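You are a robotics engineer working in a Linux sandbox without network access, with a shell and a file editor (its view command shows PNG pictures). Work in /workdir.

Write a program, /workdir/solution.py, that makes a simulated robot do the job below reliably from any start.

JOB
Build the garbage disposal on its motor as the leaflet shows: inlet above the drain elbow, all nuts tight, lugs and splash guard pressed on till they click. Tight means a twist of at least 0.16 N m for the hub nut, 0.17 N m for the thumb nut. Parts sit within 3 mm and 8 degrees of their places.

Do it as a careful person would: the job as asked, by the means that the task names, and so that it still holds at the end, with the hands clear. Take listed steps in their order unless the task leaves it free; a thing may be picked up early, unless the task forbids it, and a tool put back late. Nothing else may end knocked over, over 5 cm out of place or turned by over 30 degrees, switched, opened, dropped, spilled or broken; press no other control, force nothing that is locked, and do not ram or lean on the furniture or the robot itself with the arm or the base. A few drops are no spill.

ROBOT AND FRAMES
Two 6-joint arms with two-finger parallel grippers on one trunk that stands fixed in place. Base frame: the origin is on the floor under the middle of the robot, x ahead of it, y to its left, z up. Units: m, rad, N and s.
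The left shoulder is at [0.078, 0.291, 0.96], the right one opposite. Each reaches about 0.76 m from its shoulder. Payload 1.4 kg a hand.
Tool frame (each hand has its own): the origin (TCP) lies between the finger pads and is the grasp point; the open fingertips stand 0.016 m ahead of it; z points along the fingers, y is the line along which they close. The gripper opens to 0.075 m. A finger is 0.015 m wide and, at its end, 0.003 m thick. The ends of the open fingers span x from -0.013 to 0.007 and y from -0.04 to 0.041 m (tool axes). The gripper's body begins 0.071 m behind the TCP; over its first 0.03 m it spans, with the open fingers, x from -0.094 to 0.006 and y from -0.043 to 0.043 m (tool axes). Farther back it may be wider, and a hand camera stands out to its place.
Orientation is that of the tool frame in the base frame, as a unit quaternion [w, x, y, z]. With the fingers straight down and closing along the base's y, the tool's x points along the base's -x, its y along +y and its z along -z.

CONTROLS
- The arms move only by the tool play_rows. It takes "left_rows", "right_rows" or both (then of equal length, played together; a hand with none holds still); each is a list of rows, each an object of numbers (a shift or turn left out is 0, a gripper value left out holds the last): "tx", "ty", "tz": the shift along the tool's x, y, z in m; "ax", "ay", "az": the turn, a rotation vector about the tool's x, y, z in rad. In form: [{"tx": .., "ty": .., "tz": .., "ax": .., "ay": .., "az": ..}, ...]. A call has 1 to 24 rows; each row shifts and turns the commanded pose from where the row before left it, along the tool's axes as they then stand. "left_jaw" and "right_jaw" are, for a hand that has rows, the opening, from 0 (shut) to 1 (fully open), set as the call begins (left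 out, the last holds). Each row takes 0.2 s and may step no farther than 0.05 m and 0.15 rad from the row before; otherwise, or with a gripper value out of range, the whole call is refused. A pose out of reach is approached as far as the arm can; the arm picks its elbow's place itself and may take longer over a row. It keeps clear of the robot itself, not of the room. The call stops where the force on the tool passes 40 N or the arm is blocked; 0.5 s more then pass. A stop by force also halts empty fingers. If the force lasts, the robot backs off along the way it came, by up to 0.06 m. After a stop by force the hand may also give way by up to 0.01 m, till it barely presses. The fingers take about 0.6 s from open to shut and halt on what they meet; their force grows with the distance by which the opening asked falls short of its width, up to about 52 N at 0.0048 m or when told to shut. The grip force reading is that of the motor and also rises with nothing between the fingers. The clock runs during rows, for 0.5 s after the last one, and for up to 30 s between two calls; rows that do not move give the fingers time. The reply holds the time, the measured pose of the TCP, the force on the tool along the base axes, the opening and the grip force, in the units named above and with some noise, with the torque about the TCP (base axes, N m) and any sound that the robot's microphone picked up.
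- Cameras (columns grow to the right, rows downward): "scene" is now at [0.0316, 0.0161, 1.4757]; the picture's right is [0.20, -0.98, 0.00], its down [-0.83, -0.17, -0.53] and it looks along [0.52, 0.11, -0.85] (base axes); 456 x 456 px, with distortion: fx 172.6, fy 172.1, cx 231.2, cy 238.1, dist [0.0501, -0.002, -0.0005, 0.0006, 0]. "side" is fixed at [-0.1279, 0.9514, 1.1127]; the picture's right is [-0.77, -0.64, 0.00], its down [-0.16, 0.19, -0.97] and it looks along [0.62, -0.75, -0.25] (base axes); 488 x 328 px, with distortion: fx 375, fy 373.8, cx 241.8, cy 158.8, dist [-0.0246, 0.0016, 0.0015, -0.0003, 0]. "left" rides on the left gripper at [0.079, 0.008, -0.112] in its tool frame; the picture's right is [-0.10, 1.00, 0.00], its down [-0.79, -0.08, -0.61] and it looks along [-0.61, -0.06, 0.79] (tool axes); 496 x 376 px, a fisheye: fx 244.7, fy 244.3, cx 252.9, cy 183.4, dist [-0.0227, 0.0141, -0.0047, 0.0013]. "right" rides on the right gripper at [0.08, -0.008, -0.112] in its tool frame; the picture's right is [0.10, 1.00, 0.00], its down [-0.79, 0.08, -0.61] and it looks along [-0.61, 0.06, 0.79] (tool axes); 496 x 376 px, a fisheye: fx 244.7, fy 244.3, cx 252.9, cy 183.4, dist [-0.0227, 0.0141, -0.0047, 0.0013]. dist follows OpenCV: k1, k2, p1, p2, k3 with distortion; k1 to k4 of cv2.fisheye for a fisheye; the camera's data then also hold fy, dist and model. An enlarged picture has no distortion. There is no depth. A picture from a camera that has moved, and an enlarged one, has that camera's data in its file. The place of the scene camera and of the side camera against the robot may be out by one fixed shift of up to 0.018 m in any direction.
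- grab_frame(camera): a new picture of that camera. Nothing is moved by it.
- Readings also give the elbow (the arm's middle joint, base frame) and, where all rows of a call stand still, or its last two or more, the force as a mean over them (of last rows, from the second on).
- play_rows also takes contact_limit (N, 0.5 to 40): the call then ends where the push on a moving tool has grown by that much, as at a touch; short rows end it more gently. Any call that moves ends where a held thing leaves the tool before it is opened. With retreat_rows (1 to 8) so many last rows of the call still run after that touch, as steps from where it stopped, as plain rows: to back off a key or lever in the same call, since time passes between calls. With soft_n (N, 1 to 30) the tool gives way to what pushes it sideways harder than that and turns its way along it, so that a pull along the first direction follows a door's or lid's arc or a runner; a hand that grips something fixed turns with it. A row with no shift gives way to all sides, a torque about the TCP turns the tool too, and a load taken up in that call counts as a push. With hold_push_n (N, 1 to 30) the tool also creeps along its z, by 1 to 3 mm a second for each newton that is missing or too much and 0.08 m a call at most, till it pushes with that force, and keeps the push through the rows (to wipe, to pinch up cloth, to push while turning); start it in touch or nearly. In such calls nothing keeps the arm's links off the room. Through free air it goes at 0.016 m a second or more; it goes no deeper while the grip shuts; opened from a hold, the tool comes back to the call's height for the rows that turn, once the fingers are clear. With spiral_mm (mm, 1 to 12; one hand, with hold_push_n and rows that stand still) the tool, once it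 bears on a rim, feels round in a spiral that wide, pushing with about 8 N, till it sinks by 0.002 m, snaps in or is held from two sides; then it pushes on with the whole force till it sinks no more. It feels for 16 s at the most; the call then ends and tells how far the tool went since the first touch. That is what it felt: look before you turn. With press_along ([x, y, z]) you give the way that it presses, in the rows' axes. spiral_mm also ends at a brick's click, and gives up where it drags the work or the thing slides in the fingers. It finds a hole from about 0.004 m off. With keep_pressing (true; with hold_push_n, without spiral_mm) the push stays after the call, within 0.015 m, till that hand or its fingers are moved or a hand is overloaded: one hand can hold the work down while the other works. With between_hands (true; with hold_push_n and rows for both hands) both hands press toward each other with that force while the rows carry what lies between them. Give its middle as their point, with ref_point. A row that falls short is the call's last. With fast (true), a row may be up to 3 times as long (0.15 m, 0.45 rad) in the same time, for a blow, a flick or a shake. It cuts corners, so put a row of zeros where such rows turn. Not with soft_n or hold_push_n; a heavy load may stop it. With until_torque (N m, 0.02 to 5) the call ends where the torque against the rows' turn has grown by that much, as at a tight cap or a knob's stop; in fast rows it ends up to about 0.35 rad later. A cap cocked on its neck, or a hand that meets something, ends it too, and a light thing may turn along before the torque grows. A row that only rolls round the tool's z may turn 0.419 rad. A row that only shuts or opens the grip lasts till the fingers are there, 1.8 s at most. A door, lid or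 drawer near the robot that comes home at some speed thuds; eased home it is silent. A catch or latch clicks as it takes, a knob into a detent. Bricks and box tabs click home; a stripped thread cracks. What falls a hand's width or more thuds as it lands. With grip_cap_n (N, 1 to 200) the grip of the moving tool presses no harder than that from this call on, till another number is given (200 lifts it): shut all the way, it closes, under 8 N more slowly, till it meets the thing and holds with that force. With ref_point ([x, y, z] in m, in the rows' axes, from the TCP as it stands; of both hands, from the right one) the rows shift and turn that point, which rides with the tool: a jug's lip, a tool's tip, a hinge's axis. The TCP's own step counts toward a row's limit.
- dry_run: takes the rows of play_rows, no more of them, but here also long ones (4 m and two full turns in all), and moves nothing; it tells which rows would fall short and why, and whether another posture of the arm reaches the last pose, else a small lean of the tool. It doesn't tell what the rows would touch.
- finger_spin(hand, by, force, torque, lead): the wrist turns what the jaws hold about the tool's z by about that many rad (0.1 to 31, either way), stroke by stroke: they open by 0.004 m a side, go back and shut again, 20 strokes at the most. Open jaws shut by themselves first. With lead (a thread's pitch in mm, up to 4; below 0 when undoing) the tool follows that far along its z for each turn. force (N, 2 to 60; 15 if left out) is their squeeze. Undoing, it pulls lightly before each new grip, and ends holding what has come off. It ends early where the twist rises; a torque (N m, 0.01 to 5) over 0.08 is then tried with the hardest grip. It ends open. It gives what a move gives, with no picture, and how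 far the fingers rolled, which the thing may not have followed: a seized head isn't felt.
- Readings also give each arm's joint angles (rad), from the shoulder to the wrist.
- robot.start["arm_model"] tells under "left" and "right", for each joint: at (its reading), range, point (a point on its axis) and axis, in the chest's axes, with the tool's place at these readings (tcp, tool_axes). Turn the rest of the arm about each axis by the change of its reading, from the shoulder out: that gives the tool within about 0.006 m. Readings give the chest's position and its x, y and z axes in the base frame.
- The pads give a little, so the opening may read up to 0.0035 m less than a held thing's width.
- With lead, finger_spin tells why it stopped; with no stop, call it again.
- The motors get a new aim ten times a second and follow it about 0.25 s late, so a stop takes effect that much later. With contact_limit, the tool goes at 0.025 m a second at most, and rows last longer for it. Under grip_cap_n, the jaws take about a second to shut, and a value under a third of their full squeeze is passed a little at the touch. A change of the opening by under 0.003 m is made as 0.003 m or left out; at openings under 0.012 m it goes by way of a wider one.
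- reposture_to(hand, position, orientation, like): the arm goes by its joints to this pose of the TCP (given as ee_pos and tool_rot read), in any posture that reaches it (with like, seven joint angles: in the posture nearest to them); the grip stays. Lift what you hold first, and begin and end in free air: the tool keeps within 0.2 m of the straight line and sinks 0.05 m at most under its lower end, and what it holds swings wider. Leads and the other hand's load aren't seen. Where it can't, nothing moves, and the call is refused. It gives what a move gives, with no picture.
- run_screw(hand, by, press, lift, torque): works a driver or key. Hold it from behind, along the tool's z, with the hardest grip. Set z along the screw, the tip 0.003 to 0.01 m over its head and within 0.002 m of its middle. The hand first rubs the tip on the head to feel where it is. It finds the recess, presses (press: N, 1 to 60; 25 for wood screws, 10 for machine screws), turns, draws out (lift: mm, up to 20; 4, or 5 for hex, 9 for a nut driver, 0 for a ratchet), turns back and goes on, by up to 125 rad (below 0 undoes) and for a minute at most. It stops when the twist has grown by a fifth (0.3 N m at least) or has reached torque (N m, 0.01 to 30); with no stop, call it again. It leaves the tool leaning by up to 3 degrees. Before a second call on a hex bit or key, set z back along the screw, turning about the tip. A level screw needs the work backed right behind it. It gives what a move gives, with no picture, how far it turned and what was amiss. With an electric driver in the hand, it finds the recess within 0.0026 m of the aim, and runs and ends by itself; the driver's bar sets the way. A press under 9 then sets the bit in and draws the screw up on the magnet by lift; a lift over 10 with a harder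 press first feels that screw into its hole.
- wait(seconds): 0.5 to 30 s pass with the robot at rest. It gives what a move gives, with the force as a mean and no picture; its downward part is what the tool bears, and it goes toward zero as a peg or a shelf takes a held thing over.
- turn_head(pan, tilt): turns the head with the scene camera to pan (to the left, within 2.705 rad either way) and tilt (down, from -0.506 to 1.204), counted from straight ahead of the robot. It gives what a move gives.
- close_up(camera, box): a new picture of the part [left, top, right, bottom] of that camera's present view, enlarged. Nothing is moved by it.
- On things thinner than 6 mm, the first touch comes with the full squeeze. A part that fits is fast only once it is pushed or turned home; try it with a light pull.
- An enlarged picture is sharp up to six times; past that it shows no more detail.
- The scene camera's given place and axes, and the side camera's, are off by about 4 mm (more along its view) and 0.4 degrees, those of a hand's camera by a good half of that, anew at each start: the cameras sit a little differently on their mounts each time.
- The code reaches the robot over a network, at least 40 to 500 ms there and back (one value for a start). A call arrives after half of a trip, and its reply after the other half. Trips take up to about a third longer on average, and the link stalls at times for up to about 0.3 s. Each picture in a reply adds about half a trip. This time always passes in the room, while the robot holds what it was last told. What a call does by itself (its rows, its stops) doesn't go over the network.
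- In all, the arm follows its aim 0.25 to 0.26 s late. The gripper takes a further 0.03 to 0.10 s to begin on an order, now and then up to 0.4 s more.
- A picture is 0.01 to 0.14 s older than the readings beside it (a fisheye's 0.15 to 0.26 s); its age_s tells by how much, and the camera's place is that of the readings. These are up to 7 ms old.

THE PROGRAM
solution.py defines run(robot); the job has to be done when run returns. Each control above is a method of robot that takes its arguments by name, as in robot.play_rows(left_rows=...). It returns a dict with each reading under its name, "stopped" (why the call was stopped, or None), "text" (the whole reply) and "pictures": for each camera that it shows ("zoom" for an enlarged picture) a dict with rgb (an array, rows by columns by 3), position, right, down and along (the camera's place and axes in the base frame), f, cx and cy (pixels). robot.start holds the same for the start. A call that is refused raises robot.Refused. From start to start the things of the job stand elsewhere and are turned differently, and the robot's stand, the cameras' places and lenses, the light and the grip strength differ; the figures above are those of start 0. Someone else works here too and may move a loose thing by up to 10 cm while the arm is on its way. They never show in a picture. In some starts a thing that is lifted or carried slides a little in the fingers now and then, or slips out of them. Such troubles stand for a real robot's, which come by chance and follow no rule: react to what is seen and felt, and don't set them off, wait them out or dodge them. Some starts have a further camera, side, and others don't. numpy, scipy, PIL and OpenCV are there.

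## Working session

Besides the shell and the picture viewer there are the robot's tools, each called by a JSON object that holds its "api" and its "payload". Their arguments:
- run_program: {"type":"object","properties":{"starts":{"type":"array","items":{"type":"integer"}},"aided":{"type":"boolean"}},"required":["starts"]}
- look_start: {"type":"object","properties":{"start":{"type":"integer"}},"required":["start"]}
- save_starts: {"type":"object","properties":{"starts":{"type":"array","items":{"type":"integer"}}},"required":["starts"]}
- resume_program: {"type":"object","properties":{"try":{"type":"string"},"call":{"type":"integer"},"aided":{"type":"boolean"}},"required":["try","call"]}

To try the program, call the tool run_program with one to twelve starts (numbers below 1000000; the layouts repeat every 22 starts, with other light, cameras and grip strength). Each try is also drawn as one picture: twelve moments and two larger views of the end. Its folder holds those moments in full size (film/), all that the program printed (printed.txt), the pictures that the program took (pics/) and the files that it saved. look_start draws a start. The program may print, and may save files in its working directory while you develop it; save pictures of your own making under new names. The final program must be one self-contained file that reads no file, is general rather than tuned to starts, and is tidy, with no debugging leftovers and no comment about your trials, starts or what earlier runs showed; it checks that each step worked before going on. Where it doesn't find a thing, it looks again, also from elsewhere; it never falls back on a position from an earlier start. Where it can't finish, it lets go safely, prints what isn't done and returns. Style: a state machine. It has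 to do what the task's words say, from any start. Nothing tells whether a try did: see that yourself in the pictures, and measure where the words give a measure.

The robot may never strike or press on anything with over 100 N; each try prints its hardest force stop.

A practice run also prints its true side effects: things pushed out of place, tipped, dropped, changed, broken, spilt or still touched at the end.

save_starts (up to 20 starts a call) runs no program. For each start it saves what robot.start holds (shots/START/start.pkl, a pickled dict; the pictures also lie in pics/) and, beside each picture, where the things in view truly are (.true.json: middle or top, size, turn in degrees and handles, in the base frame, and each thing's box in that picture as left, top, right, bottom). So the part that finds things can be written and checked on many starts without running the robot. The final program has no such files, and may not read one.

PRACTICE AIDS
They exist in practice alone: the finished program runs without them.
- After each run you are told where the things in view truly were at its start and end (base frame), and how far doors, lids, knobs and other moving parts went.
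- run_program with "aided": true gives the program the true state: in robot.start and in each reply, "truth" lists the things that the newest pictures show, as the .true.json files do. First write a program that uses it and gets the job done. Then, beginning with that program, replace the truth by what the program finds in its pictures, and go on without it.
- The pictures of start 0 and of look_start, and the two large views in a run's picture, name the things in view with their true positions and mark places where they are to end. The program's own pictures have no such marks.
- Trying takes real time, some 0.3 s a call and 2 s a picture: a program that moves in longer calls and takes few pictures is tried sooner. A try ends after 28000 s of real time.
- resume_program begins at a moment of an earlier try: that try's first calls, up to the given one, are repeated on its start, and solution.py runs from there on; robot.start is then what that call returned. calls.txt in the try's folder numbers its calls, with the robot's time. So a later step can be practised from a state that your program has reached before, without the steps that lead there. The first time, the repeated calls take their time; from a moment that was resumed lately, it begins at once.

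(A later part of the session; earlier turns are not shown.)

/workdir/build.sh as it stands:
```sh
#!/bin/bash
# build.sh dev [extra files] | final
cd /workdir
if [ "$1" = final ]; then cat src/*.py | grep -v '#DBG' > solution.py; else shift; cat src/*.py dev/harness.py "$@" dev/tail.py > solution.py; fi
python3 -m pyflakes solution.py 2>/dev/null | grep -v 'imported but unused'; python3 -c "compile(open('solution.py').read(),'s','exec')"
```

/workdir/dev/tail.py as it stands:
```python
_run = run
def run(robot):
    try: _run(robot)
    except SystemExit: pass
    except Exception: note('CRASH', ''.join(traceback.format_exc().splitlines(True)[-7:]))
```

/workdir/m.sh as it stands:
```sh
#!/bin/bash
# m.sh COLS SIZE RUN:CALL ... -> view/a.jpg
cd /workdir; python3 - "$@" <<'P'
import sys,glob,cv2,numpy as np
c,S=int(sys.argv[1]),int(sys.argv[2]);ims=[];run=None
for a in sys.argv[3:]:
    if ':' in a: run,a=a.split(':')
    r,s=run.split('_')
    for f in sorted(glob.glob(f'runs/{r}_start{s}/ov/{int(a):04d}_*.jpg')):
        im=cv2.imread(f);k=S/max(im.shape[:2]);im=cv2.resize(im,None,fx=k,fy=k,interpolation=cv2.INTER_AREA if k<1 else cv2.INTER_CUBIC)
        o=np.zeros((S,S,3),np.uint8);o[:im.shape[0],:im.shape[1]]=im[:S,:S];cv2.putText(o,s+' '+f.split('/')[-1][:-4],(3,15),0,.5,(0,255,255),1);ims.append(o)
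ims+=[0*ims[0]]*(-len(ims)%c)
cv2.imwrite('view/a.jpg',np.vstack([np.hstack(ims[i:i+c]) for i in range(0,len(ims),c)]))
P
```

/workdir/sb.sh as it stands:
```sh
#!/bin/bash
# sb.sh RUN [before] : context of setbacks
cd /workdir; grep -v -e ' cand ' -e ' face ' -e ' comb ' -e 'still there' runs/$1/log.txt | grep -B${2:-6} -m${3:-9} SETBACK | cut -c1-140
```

```bash
cd /workdir; ./build.sh dev; timeout 570 python3 dev/fake.py all 2>&1 | cut -c1-330
```

```text
0: t=1063 cpu=28 tow left 126 (560 64 y-5) (392.4 52.9 y6) [] | aside 5 | pulls 1 | wr r3.14 l3.5 l3.5 r3 | lh16 l33 lh30 s27 | lift 15 | rev 0 | hopper 10.8 left 50 2.5 False | END []
1: t=1081 cpu=28 tow left 126 (399.9 6.7 y-102) (413.9 40.1 y-110) [] | aside 3 | pulls 2 | wr l3.14 r1.3 l3.2 r3.5 | lh28 lh22 l25 s22 | lift 15 | rev 0 | hopper 7.71 left 22 2.2 False | END []
2: t=950 cpu=28 tow left 126 (480 357.5 y-99) (464.9 355.8 y-105) [] | aside 2 | pulls 2 | wr l3.14 l2.4 l2.8 l3.5 | lh30 lh38 s29 | lift 15 | rev 0 | lug 5.29 left 8 5.3 True | lug None left 44 8.3 False | hopper None left 50 3.4 False | END []
3: t=1027 cpu=31 tow left 126 (609.7 75.2 y20) (415.2 38.6 y8) [] | aside 2 | pulls 2 | wr l3.14 l3.4 r3.5 r2.6 | lh26 l25 lh27 s22 | lift 15 | rev 0 | lug 6.31 left 15 6.3 True | hopper None None | END []
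4: t=1008 cpu=26 tow left 126 (588.8 71 y-94) (346.9 148 y-148) [] | aside 2 | pulls 1 | wr l3.14 l3.5 l3.5 l3.5 | lh41 lh20 l48 s48 | lift 15 | rev 0 | END []
5: t=1023 cpu=26 tow left 126 (631.3 210.5 y13) (403.4 113.3 y26) [] | aside 2 | pulls 1 | wr l3.14 l3.5 r3.5 r1 | lh21 l34 lh31 s29 | lift 15 | rev 0 | hopper 4.79 left 30 4.8 True | END []
6: t=1064 cpu=35 tow left 141 (660 179.2 y176) (440.1 317 y-144) [] | aside 5 | pulls 2 | wr l3.14 l3.5 l2.4 l3.5 | lh43 lh33 s33 | lift 15 | rev 0 | lug 5.32 left 8 5.3 True | hopper None None | hopper 14.9 left 44 2.6 False | mounting ring None right 30 4.2 False | splash guard None right 15 3.4 False | END []
7: t=1136 cpu=32 tow right 126 (545 150 y-90) (402 -18.8 y-65) [] | aside 4 | pulls 1 | wr r3.14 r0.7 l3.5 r3.5 | lh34 lh17 l25 s24 | lift 15 | rev 1 | lug 6.86 right 30 6.9 True | hopper 10.4 left 38 2.7 False | END []
8: t=1015 cpu=28 tow right 126 (585.7 85.5 y167) (387.6 -63.3 y154) [] | aside 3 | pulls 1 | wr r3.14 r3.5 r3.2 l3.5 | lh20 l40 lh22 l32 s32 | lift 15 | rev 0 | lug 5.03 left -12 5 True | hopper 10.7 left 38 2.6 False | END []
9: t=974 cpu=35 tow left 126 (595.9 253.7 y-171) (481.1 286.6 y-130) [] | aside 3 | pulls 1 | wr l3.14 l2.8 l2.2 l3.5 | lh30 lh25 l37 s27 | lift 15 | rev 0 | lug 5.4 left 8 5.4 True | mounting ring 6.81 right 22 4.1 False | END []
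10: t=1039 cpu=31 tow left 126 (535 97 y-90) (383.2 88.6 y-123) [] | aside 4 | pulls 1 | wr l3.14 r3 l3.5 r3.4 | lh33 lh36 s33 | lift 15 | rev 0 | hopper None left 30 2.2 False | END []
11: t=1050 cpu=47 tow left 126 (495.2 308 y-91) (457.7 244.1 y-60) [] | aside 3 | pulls 1 | wr l3.14 l0.7 l3.5 l3.5 | lh25 l27 lh16 l36 s27 | lift 15 | rev 1 | lug 5.63 left 15 5.6 True | hopper 12.3 left 50 2.5 False | thumb nut 6.16 left 30 6.2 True | mounting ring None right 22 4.4 False | END []
12: t=1027 cpu=32 tow left 126 (557.5 206.1 y98) (442.2 345.8 y62) [] | aside 3 | pulls 1 | wr l3.14 l3.5 l3.5 l1.2 | lh30 lh40 s29 | lift 15 | rev 0 | lug 5.39 left 8 5.4 True | mounting ring None right 15 4.3 False | splash guard None right 15 3.4 False | END []
13: t=1098 cpu=41 tow left 141 (627.8 93.1 y170) (385.2 119.6 y103) [] | aside 6 | pulls 1 | wr l3.14 l3.5 r3.5 l3.5 | lh36 lh37 s36 | lift 15 | rev 0 | END []
14: t=922 cpu=25 tow left 126 (451.6 287 y-88) (450.9 307 y-88) [] | aside 0 | pulls 1 | wr l3.14 l1.2 l3.5 l3.5 | lh30 lh40 s28 | lift 15 | rev 0 | lug 5.36 left 8 5.4 True | END []
15: t=868 cpu=25 aside 0 | pulls 0 | wr l3.14 l3.5 l3.5 l3.5 | lh25 l38 lh15 l48 s39 | lift  | rev 0 | lug 6.44 left 22 6.4 True | lug 6.71 left 44 6.7 True | END []
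16: t=1040 cpu=37 tow right 126 (571.4 30 y-92) (383.9 -33.4 y-104) [] | aside 4 | pulls 1 | wr r3.14 r3.4 l3.5 r3.5 | lh36 lh23 l32 s27 | lift 15 | rev 0 | lug 8 left 50 8 True | END []
17: t=1016 cpu=25 aside 2 | pulls 1 | wr r3.14 r2.2 r0.8 r3.5 | lh29 lh25 l26 s26 | lift 1 | rev 1 | lug 5.99 right 15 6 True | gasket None left 50 7.4 False | hopper None None | stopper None right -12 3 False | END []
18: t=930 cpu=35 tow right 126 (491 -149 y-90) (455.6 -165.4 y-94) [] | aside 1 | pulls 1 | wr r3.14 r2.4 r3 r3.5 | lh26 lh15 l38 s29 | lift 15 | rev 0 | lug 5.92 right 15 5.9 True | lug 8.98 right 44 9 True | hopper None left 22 2.4 False | END []
19: t=1124 cpu=35 tow left 126 (418.7 80.7 y-128) (413.2 86.7 y-137) [] | aside 5 | pulls 3 | wr l3.14 r1.9 l2.6 l3.5 | lh17 l32 lh31 s27 | lift 15 | rev 0 | lug 5.83 left 22 5.8 True | hopper None None | mounting ring 7.93 right 22 4.6 False | END []
20: t=1095 cpu=31 tow right 126 (557.6 83 y-88) (412.6 20.1 y-99) [] | aside 4 | pulls 1 | wr l3.14 r1.2 l3.5 l3.5 | lh31 lh31 s28 | lift 15 | rev 0 | lug 10.2 left 50 8.3 False | lug 10.1 left 50 8.6 False | END []
21: t=973 cpu=31 aside 2 | pulls 0 | wr r3.14 r3 r1 r3.5 | lh16 l37 lh30 s27 | lift  | rev 1 | lug 8.62 right 8 8.6 True | gasket None left 38 7 False | hopper 15.4 right 50 6.3 False | END []
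```

{"api": "run_program", "payload": {"starts": [30,31,34,35], "aided": true}}

```text
start 30: the program ran to its end; ended at 1232 s after 732 calls; force stops 0; side effects: none; picture: runs/046_start30/film.png
truly, at the start (base frame, m): disposal motor middle [0.575, 0.088, 0.823], turned 167.0 degrees; shaft seal middle [0.393, 0.092, 0.745], turned -132.0 degrees; turntable middle [0.628, -0.107, 0.748], turned -173.0 degrees; grind ring middle [0.409, 0.298, 0.756], turned -81.0 degrees; chamber gasket middle [0.418, 0.555, 0.744], turned 67.0 degrees; disposal hopper middle [0.665, 0.407, 0.782], turned -52.0 degrees; mounting ring middle [0.615, -0.271, 0.748], turned -138.0 degrees; disposal stopper middle [0.433, -0.155, 0.755], turned 111.0 degrees; swivel lug middle [0.578, 0.242, 0.745], turned -119.0 degrees; swivel lug middle [0.397, 0.144, 0.745], turned 8.0 degrees; hub nut middle [0.342, 0.101, 0.746], turned -112.0 degrees; thumb nut middle [0.347, -0.355, 0.754], turned 102.0 degrees; thumb nut middle [0.436, -0.378, 0.754], turned -110.0 degrees; thumb nut middle [0.428, -0.066, 0.754], turned -134.0 degrees; splash guard middle [0.455, -0.265, 0.75], turned -90.0 degrees
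truly, at the end (base frame, m): disposal motor middle [0.38, -0.057, 0.823], turned 154.0 degrees; shaft seal middle [0.39, -0.061, 0.871], turned -126.0 degrees; grind ring middle [0.389, -0.061, 0.882], turned -109.0 degrees; chamber gasket middle [0.389, -0.062, 0.884], turned 13.0 degrees; disposal hopper middle [0.4, -0.065, 0.931], turned 154.0 degrees; mounting ring middle [0.388, -0.06, 0.959], turned -116.0 degrees; disposal stopper middle [0.39, -0.06, 0.977], turned 135.0 degrees; swivel lug middle [0.362, -0.079, 0.886], turned -150.0 degrees; swivel lug middle [0.418, -0.044, 0.886], turned 32.0 degrees; hub nut middle [0.39, -0.062, 0.898], turned -108.0 degrees; thumb nut middle [0.383, 0.032, 0.909], turned 77.0 degrees; thumb nut middle [0.312, -0.114, 0.909], turned -88.0 degrees; thumb nut middle [0.474, -0.103, 0.909], turned -114.0 degrees; splash guard middle [0.39, -0.06, 0.969], turned -71.0 degrees
The disposal is built.

start 31: the program ran to its end; ended at 1372 s after 779 calls; force stops 0; side effects: none; picture: runs/046_start31/film.png
truly, at the start (base frame, m): disposal motor middle [0.585, 0.252, 0.823], turned -171.0 degrees; shaft seal middle [0.41, 0.296, 0.745], turned -56.0 degrees; turntable middle [0.631, 0.004, 0.748], turned 5.0 degrees; grind ring middle [0.364, 0.44, 0.756], turned -62.0 degrees; chamber gasket middle [0.412, 0.636, 0.744], turned 178.0 degrees; disposal hopper middle [0.633, 0.51, 0.782], turned -67.0 degrees; mounting ring middle [0.548, -0.213, 0.748], turned -75.0 degrees; disposal stopper middle [0.31, 0.112, 0.755], turned -28.0 degrees; swivel lug middle [0.497, 0.016, 0.745], turned 82.0 degrees; swivel lug middle [0.401, 0.229, 0.745], turned -49.0 degrees; hub nut middle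 [0.344, 0.306, 0.746], turned 65.0 degrees; thumb nut middle [0.536, 0.096, 0.754], turned -36.0 degrees; thumb nut middle [0.459, -0.031, 0.754], turned -73.0 degrees; thumb nut middle [0.499, -0.106, 0.754], turned 7.0 degrees; splash guard middle [0.394, -0.121, 0.75], turned -84.0 degrees
truly, at the end (base frame, m): disposal motor middle [0.479, 0.27, 0.823], turned -132.0 degrees; shaft seal middle [0.487, 0.278, 0.871], turned -86.0 degrees; turntable middle [0.487, 0.278, 0.884], turned 2.0 degrees; grind ring middle [0.487, 0.277, 0.882], turned -87.0 degrees; chamber gasket middle [0.488, 0.276, 0.884], turned 125.0 degrees; disposal hopper middle [0.494, 0.287, 0.931], turned -132.0 degrees; mounting ring middle [0.485, 0.277, 0.959], turned -43.0 degrees; disposal stopper middle [0.487, 0.278, 0.977], turned 20.0 degrees; swivel lug middle [0.52, 0.279, 0.886], turned -179.0 degrees; swivel lug middle [0.454, 0.277, 0.886], turned 2.0 degrees; hub nut middle [0.487, 0.278, 0.898], turned 62.0 degrees; thumb nut middle [0.55, 0.347, 0.909], turned -108.0 degrees; thumb nut middle [0.515, 0.188, 0.909], turned -23.0 degrees; thumb nut middle [0.395, 0.298, 0.909], turned 23.0 degrees; splash guard middle [0.486, 0.278, 0.969], turned -33.0 degrees
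Setback: the lug is not where it was.
Setback: the hand strays from the thumb nut.
The disposal is built.

start 34: the program ran to its end; ended at 1693 s after 1191 calls; force stops 0; side effects: none; picture: runs/046_start34/film.png
truly, at the start (base frame, m): disposal motor middle [0.556, 0.217, 0.823], turned 98.0 degrees; shaft seal middle [0.35, 0.239, 0.745], turned -21.0 degrees; turntable middle [0.607, 0.008, 0.748], turned 20.0 degrees; grind ring middle [0.347, 0.424, 0.756], turned 103.0 degrees; chamber gasket middle [0.344, 0.652, 0.744], turned -53.0 degrees; disposal hopper middle [0.585, 0.535, 0.782], turned 141.0 degrees; mounting ring middle [0.614, -0.218, 0.748], turned -114.0 degrees; disposal stopper middle [0.472, -0.046, 0.755], turned 89.0 degrees; swivel lug middle [0.428, 0.029, 0.745], turned -95.0 degrees; swivel lug middle [0.408, 0.135, 0.745], turned 91.0 degrees; hub nut middle [0.357, 0.177, 0.746], turned -42.0 degrees; thumb nut middle [0.41, 0.189, 0.754], turned 94.0 degrees; thumb nut middle [0.383, -0.03, 0.754], turned 179.0 degrees; thumb nut middle [0.318, -0.006, 0.754], turned -115.0 degrees; splash guard middle [0.451, -0.287, 0.75], turned 160.0 degrees
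truly, at the end (base frame, m): disposal motor middle [0.513, 0.314, 0.823], turned 56.0 degrees; shaft seal middle [0.507, 0.305, 0.871], turned 33.0 degrees; turntable middle [0.507, 0.305, 0.884], turned 10.0 degrees; grind ring middle [0.508, 0.305, 0.882], turned 86.0 degrees; chamber gasket middle [0.508, 0.305, 0.884], turned -105.0 degrees; disposal hopper middle [0.502, 0.295, 0.931], turned 56.0 degrees; mounting ring middle [0.614, -0.218, 0.748], turned -114.0 degrees; disposal stopper middle [0.472, -0.046, 0.755], turned 89.0 degrees; swivel lug middle [0.54, 0.31, 0.886], turned 9.0 degrees; swivel lug middle [0.475, 0.299, 0.886], turned -170.0 degrees; hub nut middle [0.507, 0.305, 0.898], turned -15.0 degrees; thumb nut middle [0.356, 0.59, 0.754], turned 135.0 degrees; thumb nut middle [0.466, 0.389, 0.909], turned -166.0 degrees; thumb nut middle [0.455, 0.227, 0.909], turned -53.0 degrees; splash guard middle [0.451, -0.287, 0.75], turned 160.0 degrees
Setback: the motor is not where it was.
Setback: the motor is not where it was.
Setback: the motor is not where it was.
Setback: the motor is not where it was.
Setback: the motor is not where it was.
Setback: the motor is not where it was.
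Setback: the motor is not where it was.
Setback: the motor is not where it was.
Setback: the motor is not where it was.
Setback: the motor is not where it was.
Setback: the motor is not where it was.
Setback: the motor is not where it was.
Setback: the motor is not where it was.
Setback: the motor is not where it was.
Setback: the motor is not where it was.
Setback: the motor is not where it was.
Setback: the motor is not where it was.
Setback: the motor is not where it was.
Setback: the motor is not where it was.
Setback: the motor is not where it was.
Not done: thumb nut, mounting ring, splash guard, stopper.

start 35: the program ran to its end; ended at 1669 s after 843 calls; force stops 0; side effects: none; picture: runs/046_start35/film.png
truly, at the start (base frame, m): disposal motor middle [0.617, 0.095, 0.823], turned 170.0 degrees; shaft seal middle [0.384, 0.105, 0.745], turned 172.0 degrees; turntable middle [0.629, -0.089, 0.748], turned 93.0 degrees; grind ring middle [0.387, 0.257, 0.756], turned -75.0 degrees; chamber gasket middle [0.364, 0.475, 0.744], turned -5.0 degrees; disposal hopper middle [0.601, 0.382, 0.782], turned -149.0 degrees; mounting ring middle [0.608, -0.375, 0.748], turned 33.0 degrees; disposal stopper middle [0.499, -0.115, 0.755], turned -113.0 degrees; swivel lug middle [0.327, 0.079, 0.745], turned 71.0 degrees; swivel lug middle [0.417, 0.041, 0.745], turned -59.0 degrees; hub nut middle [0.443, 0.094, 0.746], turned 72.0 degrees; thumb nut middle [0.334, -0.022, 0.754], turned -171.0 degrees; thumb nut middle [0.416, -0.194, 0.754], turned -134.0 degrees; thumb nut middle [0.356, 0.031, 0.754], turned -93.0 degrees; splash guard middle [0.427, -0.336, 0.75], turned 84.0 degrees
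truly, at the end (base frame, m): disposal motor middle [0.404, -0.132, 0.823], turned 166.0 degrees; shaft seal middle [0.415, -0.134, 0.871], turned 84.0 degrees; grind ring middle [0.414, -0.134, 0.882], turned -60.0 degrees; chamber gasket middle [0.414, -0.134, 0.884], turned -92.0 degrees; disposal hopper middle [0.426, -0.137, 0.931], turned 166.0 degrees; mounting ring middle [0.417, -0.133, 0.959], turned 136.0 degrees; disposal stopper middle [0.415, -0.134, 0.977], turned -110.0 degrees; swivel lug middle [0.398, -0.105, 0.886], turned -61.0 degrees; swivel lug middle [0.431, -0.163, 0.886], turned -62.0 degrees; hub nut middle [0.415, -0.134, 0.898], turned 78.0 degrees; thumb nut middle [0.389, -0.044, 0.909], turned 168.0 degrees; thumb nut middle [0.35, -0.202, 0.909], turned -136.0 degrees; thumb nut middle [0.506, -0.157, 0.909], turned -88.0 degrees; splash guard middle [0.415, -0.134, 0.969], turned 113.0 degrees
Setback: the left arm stopped in row 6 (left hand): the held thing left the tool; the commanded pose is now the measured one.
Setback: the right arm stopped in row 3 (right hand): the held thing left the tool; the commanded pose is now the measured one.
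Setback: the seal sits badly.
Setback: the seal sits badly.
The disposal is built.
```

```bash
cd /workdir; ./dg.sh 046
```

```text
##### runs/046_start30
None : @0 start calibrate
seal : @39 move_aside move_aside hold=0.53 hold=0.52 pull self=0.26 s30 s22 m4 part=0.54 revisit press
turntable : @132 s19 s-0 m6
lug : @160 s1 <snap> m4 F(19.5/19.5) move_aside s1 <snap> m7 F(22/27.6)
hub nut : @245 s7 m3 screw wr3.14 tw(0.36,0.42,0.51)
grind ring : @311 s7 s1 m5
gasket : @338 s14 m4
hopper : @364 move_aside self=0.00 s4 s2 m7
thumb nut : @415 hold=0.49 s6 m7 screw wr3.5 tw(0.38,0.41,0.47) hold=0.53 hold=0.52 hold=0.46 s6 m7 part=0.55 screw wr2.6 tw(0.35,0.42,0.48) part=0.53 hold=0.54 s6 m3 screw wl3.5 tw(0.37,0.42,0.5)
mounting ring : @639 s13 s-1 m4
splash guard : @666 sight=0.51 hold=0.55 s4 s1 m5 press <snap> F(22/31.6)
stopper : @705 s5 s0 m4
None : @729 finish END []
##### runs/046_start31
None : @0 start calibrate
seal : @43 move_aside move_aside pull s26 s18 m4
turntable : @125 s19 s-0 m7
lug : @156 sight=0.04 !!the lug is not where it recover review s-1 <snap> m5 F(22/26.1) s0 <snap> m3 F(26/39.7)
hub nut : @235 s8 m2 screw wl3.14 tw(0.31,0.44,0.5)
grind ring : @303 s8 s-0 m7
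gasket : @334 s15 m5
hopper : @360 s6 s1 m5
thumb nut : @390 s5 m4 screw wl2.9 tw(0.35,0.6,0.45) s6 m3 screw wl1.9 RESTART !!the hand strays from the thumb recover review RESTART revisit assembly=0.55 screw wl1.5 tw(0.4,0.4,0.45) s6 m7 screw wl3.5 tw(0.33,0.53,0.51)
mounting ring : @659 move_aside s11 s2 m7
splash guard : @713 s12 s2 s1 m4 press <snap> F(22/27)
stopper : @750 s8 s1 m5
None : @776 finish END []
##### runs/046_start34
None : @0 start calibrate
seal : @43 pull s30 s18 m7
turntable : @97 s20 s0 m7
lug : @127 s-0 <snap> m4 F(18/24.3) s-1 <snap> m3 F(22/35.1)
hub nut : @183 s7 m4 screw wl3.14 tw(0.35,0.43,0.52)
grind ring : @249 s6 s2 m5
gasket : @276 s16 m6
hopper : @305 s4 s1 m4
thumb nut : @334 hold=0.51 hold=0.50 s6 m4 screw wl3.5 tw(0.41,0.42,0.52) hold=0.51 hold=0.46 s6 m4 assembly=0.47 screw wl3.5 tw(0.36,0.42,0.53) move_aside self=0.39 assembly=0.27 !!the motor is not where it recover hold=0.53 review assembly=0.35 assembly=0.30 !!the motor is not where it m1 recover review hold=0.54 assembly=0.35 assembly=0.28 !!the motor is not where it m1 recover hold=0.51 review hold=0.55 assembly=0.34 !!the motor is not where it recover hold=0.51 review assembly=0.30 !!the motor is not where it recover hold=0.52 review assembly=0.35 assembly=0.29 !!the motor is not where it m1 recover hold=0.54 review hold=0.54 assembly=0.33 !!the motor is not where it recover review assembly=0.29 !!the motor is not where it recover hold=0.52 review hold=0.55 assembly=0.31 !!the motor is not where it recover hold=0.54 review hold=0.55 assembly=0.34 !!the motor is not where it recover hold=0.49 review hold=0.54 assembly=0.28 !!the motor is not where it recover hold=0.53 review assembly=0.34 !!the motor is not where it recover review hold=0.54 assembly=0.32 !!the motor is not where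 it recover hold=0.51 review assembly=0.32 !!the motor is not where it recover review assembly=0.35 assembly=0.33 !!the motor is not where it m1 recover review assembly=0.31 !!the motor is not where it recover hold=0.55 review assembly=0.29 !!the motor is not where it recover hold=0.52 review assembly=0.36 assembly=0.28 !!the motor is not where it m1 recover review assembly=0.33 !!the motor is not where it recover hold=0.52 review assembly=0.29 !!the motor is not where it finish END ['thumb nut', 'mounting ring', 'splash guard', 'stopper']
##### runs/046_start35
None : @0 start calibrate
seal : @28 move_aside !!the left arm stopped in row recover review move_aside move_aside move_aside RESTART pull RESTART !!the right arm stopped in row recover review motor=0.13 pull s28 s21 m3 revisit revisit !!the seal sits badly recover review s28 s23 s23 m4 revisit revisit !!the seal sits badly recover review s29 s25 s15 m3
turntable : @269 self=0.52 s20 s1 m6
lug : @300 s-0 <snap> m4 F(22/36.7) s0 <snap> m3 F(22/34.9)
hub nut : @361 s7 m3 screw wr3.14 tw(0.36,0.37,0.45)
grind ring : @429 s6 s-1 m4
gasket : @453 s15 m6
hopper : @484 move_aside s5 s1 m6
thumb nut : @532 s6 m3 assembly=0.51 screw wr3.5 tw(0.36,0.38,0.46) s5 m5 screw wr2.3 assembly=0.50 tw(0.35,0.59,0.55) assembly=0.50 s6 m3 screw wr3.5 tw(0.39,0.4,0.43) assembly=0.49
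mounting ring : @743 s12 s2 m6
splash guard : @777 s11 s1 m4 press <snap> F(22/35.4)
stopper : @813 s8 s1 m5
None : @840 finish END []
```

```bash
cd /workdir; grep -n "tow\|leg\|drawn\|motor \|wrench\|plan thumb" runs/046_start34/log.txt | head -40 | cut -c1-170; ./sb.sh 046_start34 14 1; ls runs/046_start34/ov | grep assembly.jpg | awk -F_ '$1>480 && $1<620' | tr '\n' ' '
```

```text
11:16 6 face motor 32.5 -10.8 -6.01
12:16 6    cand motor (549.3 208.7 740.0 y98 l0.0) 0.806 515 515 True -0.229 -0.0624 -0.0963
13:16 6    cand motor (566.1 813.7 740.0 y85 l0.0) 0.374 307 304 False -1.22 -0.0604 -0.102
14:16 6    cand motor (543.2 777.3 740.0 y12 l0.0) 0.312 428 426 False -1 -0.0573 -0.0906
75:43 62 tow left 126 (547.7 211.4 740.0 y97 l0.0) (480.1 321.0 740.0 y55 l0.0) []
80:47 72 sight motor 0.743 431 [0.7 0.5 1.1 | 0.2 -0.0 0.3]
81:47 72 face motor 112 -42.6 -6.01
85:51 80   leg 6 15 0.0565 [1.9 5.5 2.6 | 0.7 -0.5 -0.5] [2.0 -4.0 -11.8]
86:52 81   leg 5.33 15 0.0543 [6.9 2.5 2.9 | 0.3 -1.4 0.5] [5.0 -4.6 -12.0]
87:53 82   leg 5.14 15 0.053 [11.6 -1.1 3.2 | -0.6 -2.4 0.8] [6.3 -5.7 -11.9]
88:54 84   leg 5.48 15 0.054 [16.6 -4.8 2.9 | -1.5 -3.7 1.0] [0.4 -6.9 -16.1]
89:55 85   leg 6.4 15 0.0578 [19.8 -7.8 3.4 | -2.1 -4.4 0.7] [3.9 -8.0 -14.5]
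90:56 87   leg 7.75 15 0.06 [16.4 -2.9 3.7 | -1.4 -3.8 0.4] [3.0 -7.7 -14.4]
91:57 88   leg 8.41 15 0.0639 [16.4 -3.9 4.0 | -1.1 -3.9 0.6] [3.4 -8.4 -12.6]
92:58 90   leg 9.2 15 0.0661 [12.4 -0.6 4.3 | -0.4 -3.0 1.3] [4.1 -9.1 -12.2]
93:59 91   leg 9.5 15 0.0729 [14.4 -6.4 4.6 | -1.2 -3.5 1.0] [2.1 -12.3 -13.7]
94:60 92   leg 10.6 15 0.0759 [13.9 -4.1 4.9 | -0.6 -3.1 1.0] [1.9 -12.2 -13.1]
95:60 92 drawn [24.8 -4.4 0.0 | 0.0 0.0 1.3] [1.9 -12.2 -13.1]
96:64 97 sight motor 0.76 423 [-8.4 -6.6 1.9 | 0.1 0.2 -0.3]
97:64 97 face motor 194 -82.9 -6.01
99:66 103 motor 0.818 492 [1.4 0.7 -0.4 | 0.1 0.1 -0.1]
102:66 103 tow None None (497.9 310.6 740.0 y56 l0.0) (497.9 310.6 740.0 y56 l0.0) []
277:207 306 wrench left 8 3.14
420:334 533 == plan thumb nut real 1108 cpu 77
421:334 533 plan thumb nut 0.2 left 15 0.2 True
451:360 572 wrench left 15 3.5
494:402 682 == plan thumb nut real 1592 cpu 84
495:402 682 plan thumb nut 0.202 left 15 0.2 True
524:427 720 wrench left 15 3.5
565:469 834 == plan thumb nut real 2035 cpu 91
566:469 834 plan thumb nut 10.9 left -12 8.3 False
583:489 870 == plan thumb nut real 2094 cpu 96
584:489 870 plan thumb nut 6.23 left 30 6.2 True
598:501 888 SETBACK the motor is not where it was
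607:513 908 motor 0.707 299 [-0.7 -0.0 0.5 | 0.2 0.3 -0.4]
614:525 908 == plan thumb nut real 2191 cpu 105
615:525 908 plan thumb nut 6.23 left 30 6.2 True
629:539 935 SETBACK the motor is not where it was
638:551 954 motor 0.704 296 [0.0 0.2 0.5 | 0.3 0.3 0.3]
645:563 954 == plan thumb nut real 2296 cpu 114
489 870 plan thumb nut 6.23 left 30 6.2 True
489 870 == fetch thumb nut real 2096 cpu 98
490 875 travel left 10 (297.0 -1.2 810.4 y-60 l150.0) [-1.8 1.6 -3.9 | 0.1 0.2 -0.0]
491 875 self left 0.555 524 [-1.7 0.3 0.2 | 0.4 -0.3 0.5]
492 875 sight thumb nut 0.587 427 [1.3 -0.3 1.0 | -0.1 0.0 0.0]
493 878    arrive [0.3 -0.2 0.2 | 0.5 -0.2 -0.0]
494 880 at grasp [-0.4 0.2 0.3 | -0.2 0.3 -0.0]
495 882 gap 0.0232 [-0.4 0.0 0.3 | -0.2 0.3 -0.0]
497 883 hold thumb nut 1 0.558 364 2 [-0.1 0.2 0.1 | -0.2 0.2 -0.2]
498 888 travel left 20 (585.5 304.6 952.7 y-7 l149.8) [2.6 -0.7 8.1 | 0.2 -1.2 0.3]
499 888 self left 0.393 369 [-2.0 4.4 1.8 | -0.7 0.6 0.3]
500 888 hold hidden
500 888 == insert thumb nut real 2133 cpu 100
501 888 assembly 0.271 259 [-8.0 3.6 2.6 | 0.2 0.0 0.6]
501 888 SETBACK the motor is not where it was
0501_assembly.jpg 0537_assembly.jpg 0539_assembly.jpg 0575_assembly.jpg 0577_assembly.jpg 0614_assembly.jpg 
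```

```bash
cd /workdir; ./m.sh 2 750 046_34:501 537 539 575; sed -n 1,219p src/b_shapes.py
```

```text
# ---------------------------------------------------------------- the shapes of the parts (mm, standing on z = 0)

STUD_RADIUS = 94.0
STUD_ANGLES = (60, 180, 300)
PIN_RADIUS = 33.0
BEND = np.arange(0, 91, 15) * DEG
ELBOW = tube([(55, 106), (78, 106), *zip(83 + 21 * np.sin(BEND), 85 + 21 * np.cos(BEND)), (104, 80), (104, 48)], 17.8)
INLET = turned(lathe([(7.5, 40), (7.5, 75), (9.75, 75), (9.75, 81.6), (0, 81.6)], 20), 90, 1) + [0, 0, 41]
PIPES = {'motor': Mesh(ELBOW), 'hopper': Mesh(INLET)}


def ring_profile(inner, outer, height, outer_chamfer=0.0, inner_chamfer=0.0):
    o, i = outer_chamfer, inner_chamfer
    points = [(inner + i, 0), (outer - o, 0), (outer, o), (outer, height - o), (outer - o, height),
              (inner + i, height), (inner, height - i), (inner, i)]
    return [*dict.fromkeys(points), points[0]]


def motor_mesh():
    ear = [(0, 129), (11, 129), (11, 140), (9, 140), (9, 149), (2.8, 149), (2.8, 164.4), (2.2, 165), (0, 165)]
    return Mesh(lathe([(63, 2), (63, 112), (68, 112), (68, 140), (55.9, 140), (55.9, 127), (0, 127)], 64),
                lathe([(6, 127), (6, 151), (5, 152), (4, 152), (4, 161), (3, 162), (0, 162)], 20),
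                *[turned(lathe(ear, 20, (STUD_RADIUS, 0, 0)), a) for a in STUD_ANGLES],
                *[turned(block(62, 91, -10.4, 10.4, 129, 139.8), a) for a in STUD_ANGLES],
                ELBOW)


def turntable_mesh():
    pin = [(3, 4), (3, 13.2), (2.2, 14), (0, 14)]
    return Mesh(lathe([(49.5, 0), (50, 0.5), (50, 3.5), (49.5, 4), (13, 4), (13, 15), (12, 16), (6.4, 16), (6.4, 0)]),
                *[lathe(pin, 16, (k * PIN_RADIUS, 0, 0)) for k in (1, -1)],
                *[turned(lathe([(2.35, 4.2), (0, 4.2)], 12, (0, 41, 0)), a + 20 * k)
                  for a in (0, 180) for k in range(-2, 3)])


def hopper_mesh():
    wall = [(68, 0), (68, 5.8), (59.7, 5.8), (59.7, 26.5), (43.7, 58.2), (49, 58.2), (49, 62), (43.5, 62),
            (43.5, 84), (40, 84), (40, 62), (52, 20)]
    eye = ring_profile(3.65, 12, 6)
    return Mesh(lathe(wall), INLET,
                *[turned(lathe(eye, 24, (STUD_RADIUS, 0, 0)), a) for a in STUD_ANGLES],
                *[turned(block(62, 88, -10, 10, 0, 5.8), a) for a in STUD_ANGLES])


def thumb_nut_mesh():
    knob = [(8.5, 15), (12.5, 15), (12.5, 27), (11.5, 28), (3.4, 28), (3.4, 15)]
    return Mesh(lathe(knob, 48, shape=np.tile([1, 1, 0.92, 0.92], 12)), lathe([(0, 0), (8.5, 0), (8.5, 15)], 24))


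MESHES = {
    'motor': motor_mesh(),
    'seal': Mesh(lathe(ring_profile(6.4, 14, 10, 1, 1), 32)),
    'turntable': turntable_mesh(),
    'lug': Mesh(lathe(ring_profile(3.4, 6.5, 11), 24),
                block(4.5, 13, -4.5, 4.5, 0.2, 10.6), block(-13, -4.5, -4.5, 4.5, 0.2, 10.6)),
    'hub nut': Mesh(lathe([(4.3, 0), (13, 0), (13, 12), (12, 13), (4.3, 13), (4.3, 0)], 6)),
    'grind ring': Mesh(lathe(ring_profile(51.4, 55.4, 32, 1.2), 64)),
    'gasket': Mesh(lathe(ring_profile(56, 67, 9, 1, 1), 64)),
    'hopper': hopper_mesh(),
    'thumb nut': thumb_nut_mesh(),
    'mounting ring': Mesh(lathe(ring_profile(44.5, 58, 4), 64),
                          *[turned(block(56, 63, -12, 12, 0.5, 15.5), a) for a in (0, 120, 240)]),
    'splash guard': Mesh(lathe([(47, 0), (50, 3), (50, 18), (48, 20), (38, 20), (36, 18), (36, 3), (10.1, 1.5)])),
    'stopper': Mesh(lathe([(33, 0), (35, 2), (35, 8), (34, 9), (0, 9)]),
                    lathe([(5.8, 9), (5.8, 18.5), (11, 18.5), (11, 28), (9, 30), (0, 30)], 32)),
    'leaflet': Mesh(turned(block(0, 1, -210, 210, 0, 300), 30, 1) + [0, 0, 3]),
}

# A finger, from its base to its tip: z, then x of the back and the front, then y of the inner and the outer face.
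FINGER = np.array([[-63, -62, 7.3, 3.9, 23.1], [-51.3, -62, 7.2, 3.2, 23.1], [-45.8, -62, 7.2, 2.8, 20.8],
                   [-34.3, -45.4, 7.1, 2.1, 16.1], [-12.9, -27.1, 7.0, 0.8, 7.3], [13.9, -5.0, 6.9, 0.0, 2.6]])
PALM = Mesh(block(-94, 6, -43, 43, -101, -64))
HAND_CAMERA = Mesh(block(0, 105, -30, 30, -140, -95))


def rod(start, end, radius):
    """A (mesh, pose) pair: a rod with rounded ends."""
    way, r = end - start, radius / MM
    length = norm(way) / MM
    R = rot(2, bearing(way)) @ rot(1, np.arctan2(norm(way[:2]), way[2]))
    return Mesh(lathe([(0, -r), (r, -r / 2), (r, length + r / 2), (0, length + r)], 8)), pose(start, R)


def fingers_mesh(gap):
    z, back, front, inner, outer = FINGER.T
    corners = [(front, inner, z), (front, outer, z), (back, outer, z), (back, inner - (front - back) / 160, z)]
    G = np.array(corners).transpose(2, 0, 1) + [0, gap / MM / 2 if gap > 0.5 * MM else -1.1, 0]
    G = np.concatenate([G, np.tile(G[-1].mean(0), (1, 4, 1))])
    return Mesh(G, (G * [1, -1, 1])[:, ::-1])


# ---------------------------------------------------------------- how the parts are handled

def tool_axes(yaw, tilt=0.0):
    """Fingers down, closing on a level line; their back faces the heading yaw, and the tips lean that way by tilt."""
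    return rot(2, yaw) @ rot(1, -tilt) @ FINGERS_DOWN


class Grip:
    """A pose T of the TCP in a part's frame, with the pads round the point at (mm) and the tips at the height floor.
    They have to rise by over to be clear of the part."""

    def __init__(self, at, yaw, tilt, floor, depth, width, over=0, squeeze=200.0):
        R = tool_axes(yaw, tilt)
        pad = R @ [1 - 0.18 * depth, 0, 16 - 0.5 * depth]
        lowest = min((R @ [x, 0, 16])[2] for x in (-5, 7))
        self.T = pose(np.array([at[0] - pad[0], at[1] - pad[1], floor - lowest]) * MM, R)
        self.tilt, self.width, self.floor, self.over = tilt, width * MM, floor * MM, over * MM
        self.squeeze, self.blame = squeeze, 0.0


def grips(floor, depth, width, radius=0.0, every=15, first=0):
    """Grips across a part's middle or, with a radius, on its wall."""
    return [Grip(radius * heading(a), a + turn, tilt * DEG, floor, depth, width)
            for a in np.arange(first, 360, every) * DEG
            for turn in ((np.pi / 2, -np.pi / 2) if radius else (0,))
            for tilt in (-12, 0, 8, 15, 22, 30, 38, 44, 50)]


def round_about(radius, *tube_sizes):
    return [(*(radius * heading(a * DEG))[:2], *tube_sizes) for a in STUD_ANGLES]


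class Kind:
    """A sort of part. Its bulk is upright tubes (x, y, inner and outer radius, bottom, top; mm), and it looks the
    same after a turn by period (0: after any turn)."""

    def __init__(self, name, period, tubes, holds=(), squeeze=200.0):
        self.name, self.mesh, self.period = name, MESHES[name], period * DEG
        self.grips = holds
        self.tubes = np.array(tubes, float) * MM
        self.radius = (norm(self.tubes[:, :2]) + self.tubes[:, 3]).max()
        self.height, self.foot = self.tubes[:, 5].max(), self.tubes[0, 3]
        for grip in holds:
            grip.over, grip.squeeze = self.height - grip.floor, squeeze
        around = np.array([heading(a) for a in np.arange(0, 360, 20) * DEG])
        self.points = np.concatenate([around * t[3] + (t[0], t[1], z) for t in self.tubes for z in t[4:]])


KINDS = {k.name: k for k in (
    Kind('motor', 360, [(0, 0, 0, 68, 0, 127), (0, 0, 56, 68, 127, 140), (0, 0, 0, 6, 127, 162),
                        (80, 0, 0, 18, 88, 124), (104, 0, 0, 18, 48, 120), *round_about(75, 0, 11, 129, 140),
                        *round_about(STUD_RADIUS, 0, 11, 129, 149), *round_about(STUD_RADIUS, 0, 3, 149, 165)]),
    Kind('seal', 0, [(0, 0, 6, 14, 0, 10)], grips(2.5, 7, 28), squeeze=3.5),
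    Kind('turntable', 180, [(0, 0, 6, 50, 0, 4), (0, 0, 6, 13, 4, 16), (33, 0, 0, 3, 4, 14), (-33, 0, 0, 3, 4, 14)],
         grips(6.5, 9, 26)),
    Kind('lug', 180, [(x, 0, 0, r, 0, 11) for x, r in ((0, 6.5), (9, 5), (-9, 5))],
         grips(2.5, 8, 13, every=180) + grips(2.5, 8, 26, every=180, first=90)),
    Kind('hub nut', 60, [(0, 0, 0, 13, 0, 13)], grips(4, 12, 23, every=60, first=30)),
    Kind('grind ring', 0, [(0, 0, 51, 55.5, 0, 32)], grips(19, 13, 4, 53.4)),
    Kind('gasket', 0, [(0, 0, 56, 67, 0, 9)], grips(3, 6, 11, 61.5), squeeze=25.0),
    Kind('hopper', 360, [(0, 0, 0, 68, 0, 6), (0, 0, 0, 60, 6, 34), (0, 0, 0, 53, 34, 48), (0, 0, 40, 49, 48, 62),
                         (0, 0, 40, 43.5, 62, 84), (72, 0, 0, 11, 31, 51), *round_about(75, 0, 10, 0, 6),
                         *round_about(STUD_RADIUS, 0, 12, 0, 6)], grips(68, 16, 3.5, 41.75)),
    Kind('thumb nut', 30, [(0, 0, 0, 8.5, 0, 15), (0, 0, 0, 12.5, 15, 28)], grips(15, 14, 24.5)),
    Kind('mounting ring', 120, [(0, 0, 44, 58, 0, 4.2)]
         + [(*(rot(2, a * DEG) @ (59, y, 0))[:2], 0, 5, 0, 16) for a in (0, 120, 240) for y in (-8, 0, 8)],
         grips(6, 10, 6.6, 59.1, every=120)),
    Kind('splash guard', 0, [(0, 0, 36, 50, 0, 20), (0, 0, 10, 36, 0, 3)], grips(7, 12, 14, 43), squeeze=30.0),
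    Kind('stopper', 0, [(0, 0, 0, 35, 0, 9), (0, 0, 0, 11, 9, 30)], grips(16, 13, 22)),
    Kind('leaflet', 360, [(40 + 0.58 * z, y, 0, 45, 0, z + 53) for z in range(0, 265, 53) for y in range(-175, 176, 50)]),
)}
TOW_GRIPS = {
    'motor': [Grip(88 * heading(a * DEG), a * DEG + np.pi, tilt * DEG, 126, 14, 21, 39)
              for a in STUD_ANGLES for tilt in (10, 20, 30, 38)]
    + [Grip(STUD_RADIUS * heading(a * DEG), (a + b) * DEG + np.pi, tilt * DEG, 141, 8, 18, 24)
       for a in STUD_ANGLES for b in (-65, -45, -25, 25, 45, 65) for tilt in (20, 32, 44)],
    'hopper': [Grip(STUD_RADIUS * heading(a * DEG) - 6 * heading((a + b) * DEG), (a + b) * DEG + np.pi, tilt * DEG,
                    -1, 5, 24, 12, 11.0)
               for a in STUD_ANGLES for b in range(-60, 61, 20) for tilt in (30, 38, 44, 50)]}


class Thing:
    """A thing in the room with its pose T. Once it is fitted on another one, it moves with that."""

    def __init__(self, name, T):
        self.name, self.on, self.local = name, None, T
        self.squash, self.headings, self.eyes, self.stuck = 1.0, np.zeros(3), [], False

    @property
    def T(self):
        return self.on.T @ self.local if self.on else self.local

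    @T.setter
    def T(self, T):
        self.local = inv(self.on.T) @ T if self.on else T

    def fit_on(self, carrier):
        T = self.T
        self.on = carrier
        self.T = T

    @property
    def at(self):
        return self.T[:3, 3]

    @property
    def kind(self):
        return KINDS[self.name]

    @property
    def doubtful(self):
        """Whether it needs another look to tell where the pipe of the motor or the hopper is."""
        return self.name in PIPES and self.headings[0] - self.headings[1:].max() < 30 and len(self.eyes) < 4

    @property
    def loose(self):
        return bool(self.kind.grips) and not self.on

    @property
    def mesh(self):
        scale = np.diag([1 + (1 - self.squash) / 3, self.squash, 1, 1])
        return self.kind.mesh if self.squash == 1 else joined([(self.kind.mesh, scale)])

    @property
    def solid(self):
        return self.kind.mesh, self.T
```

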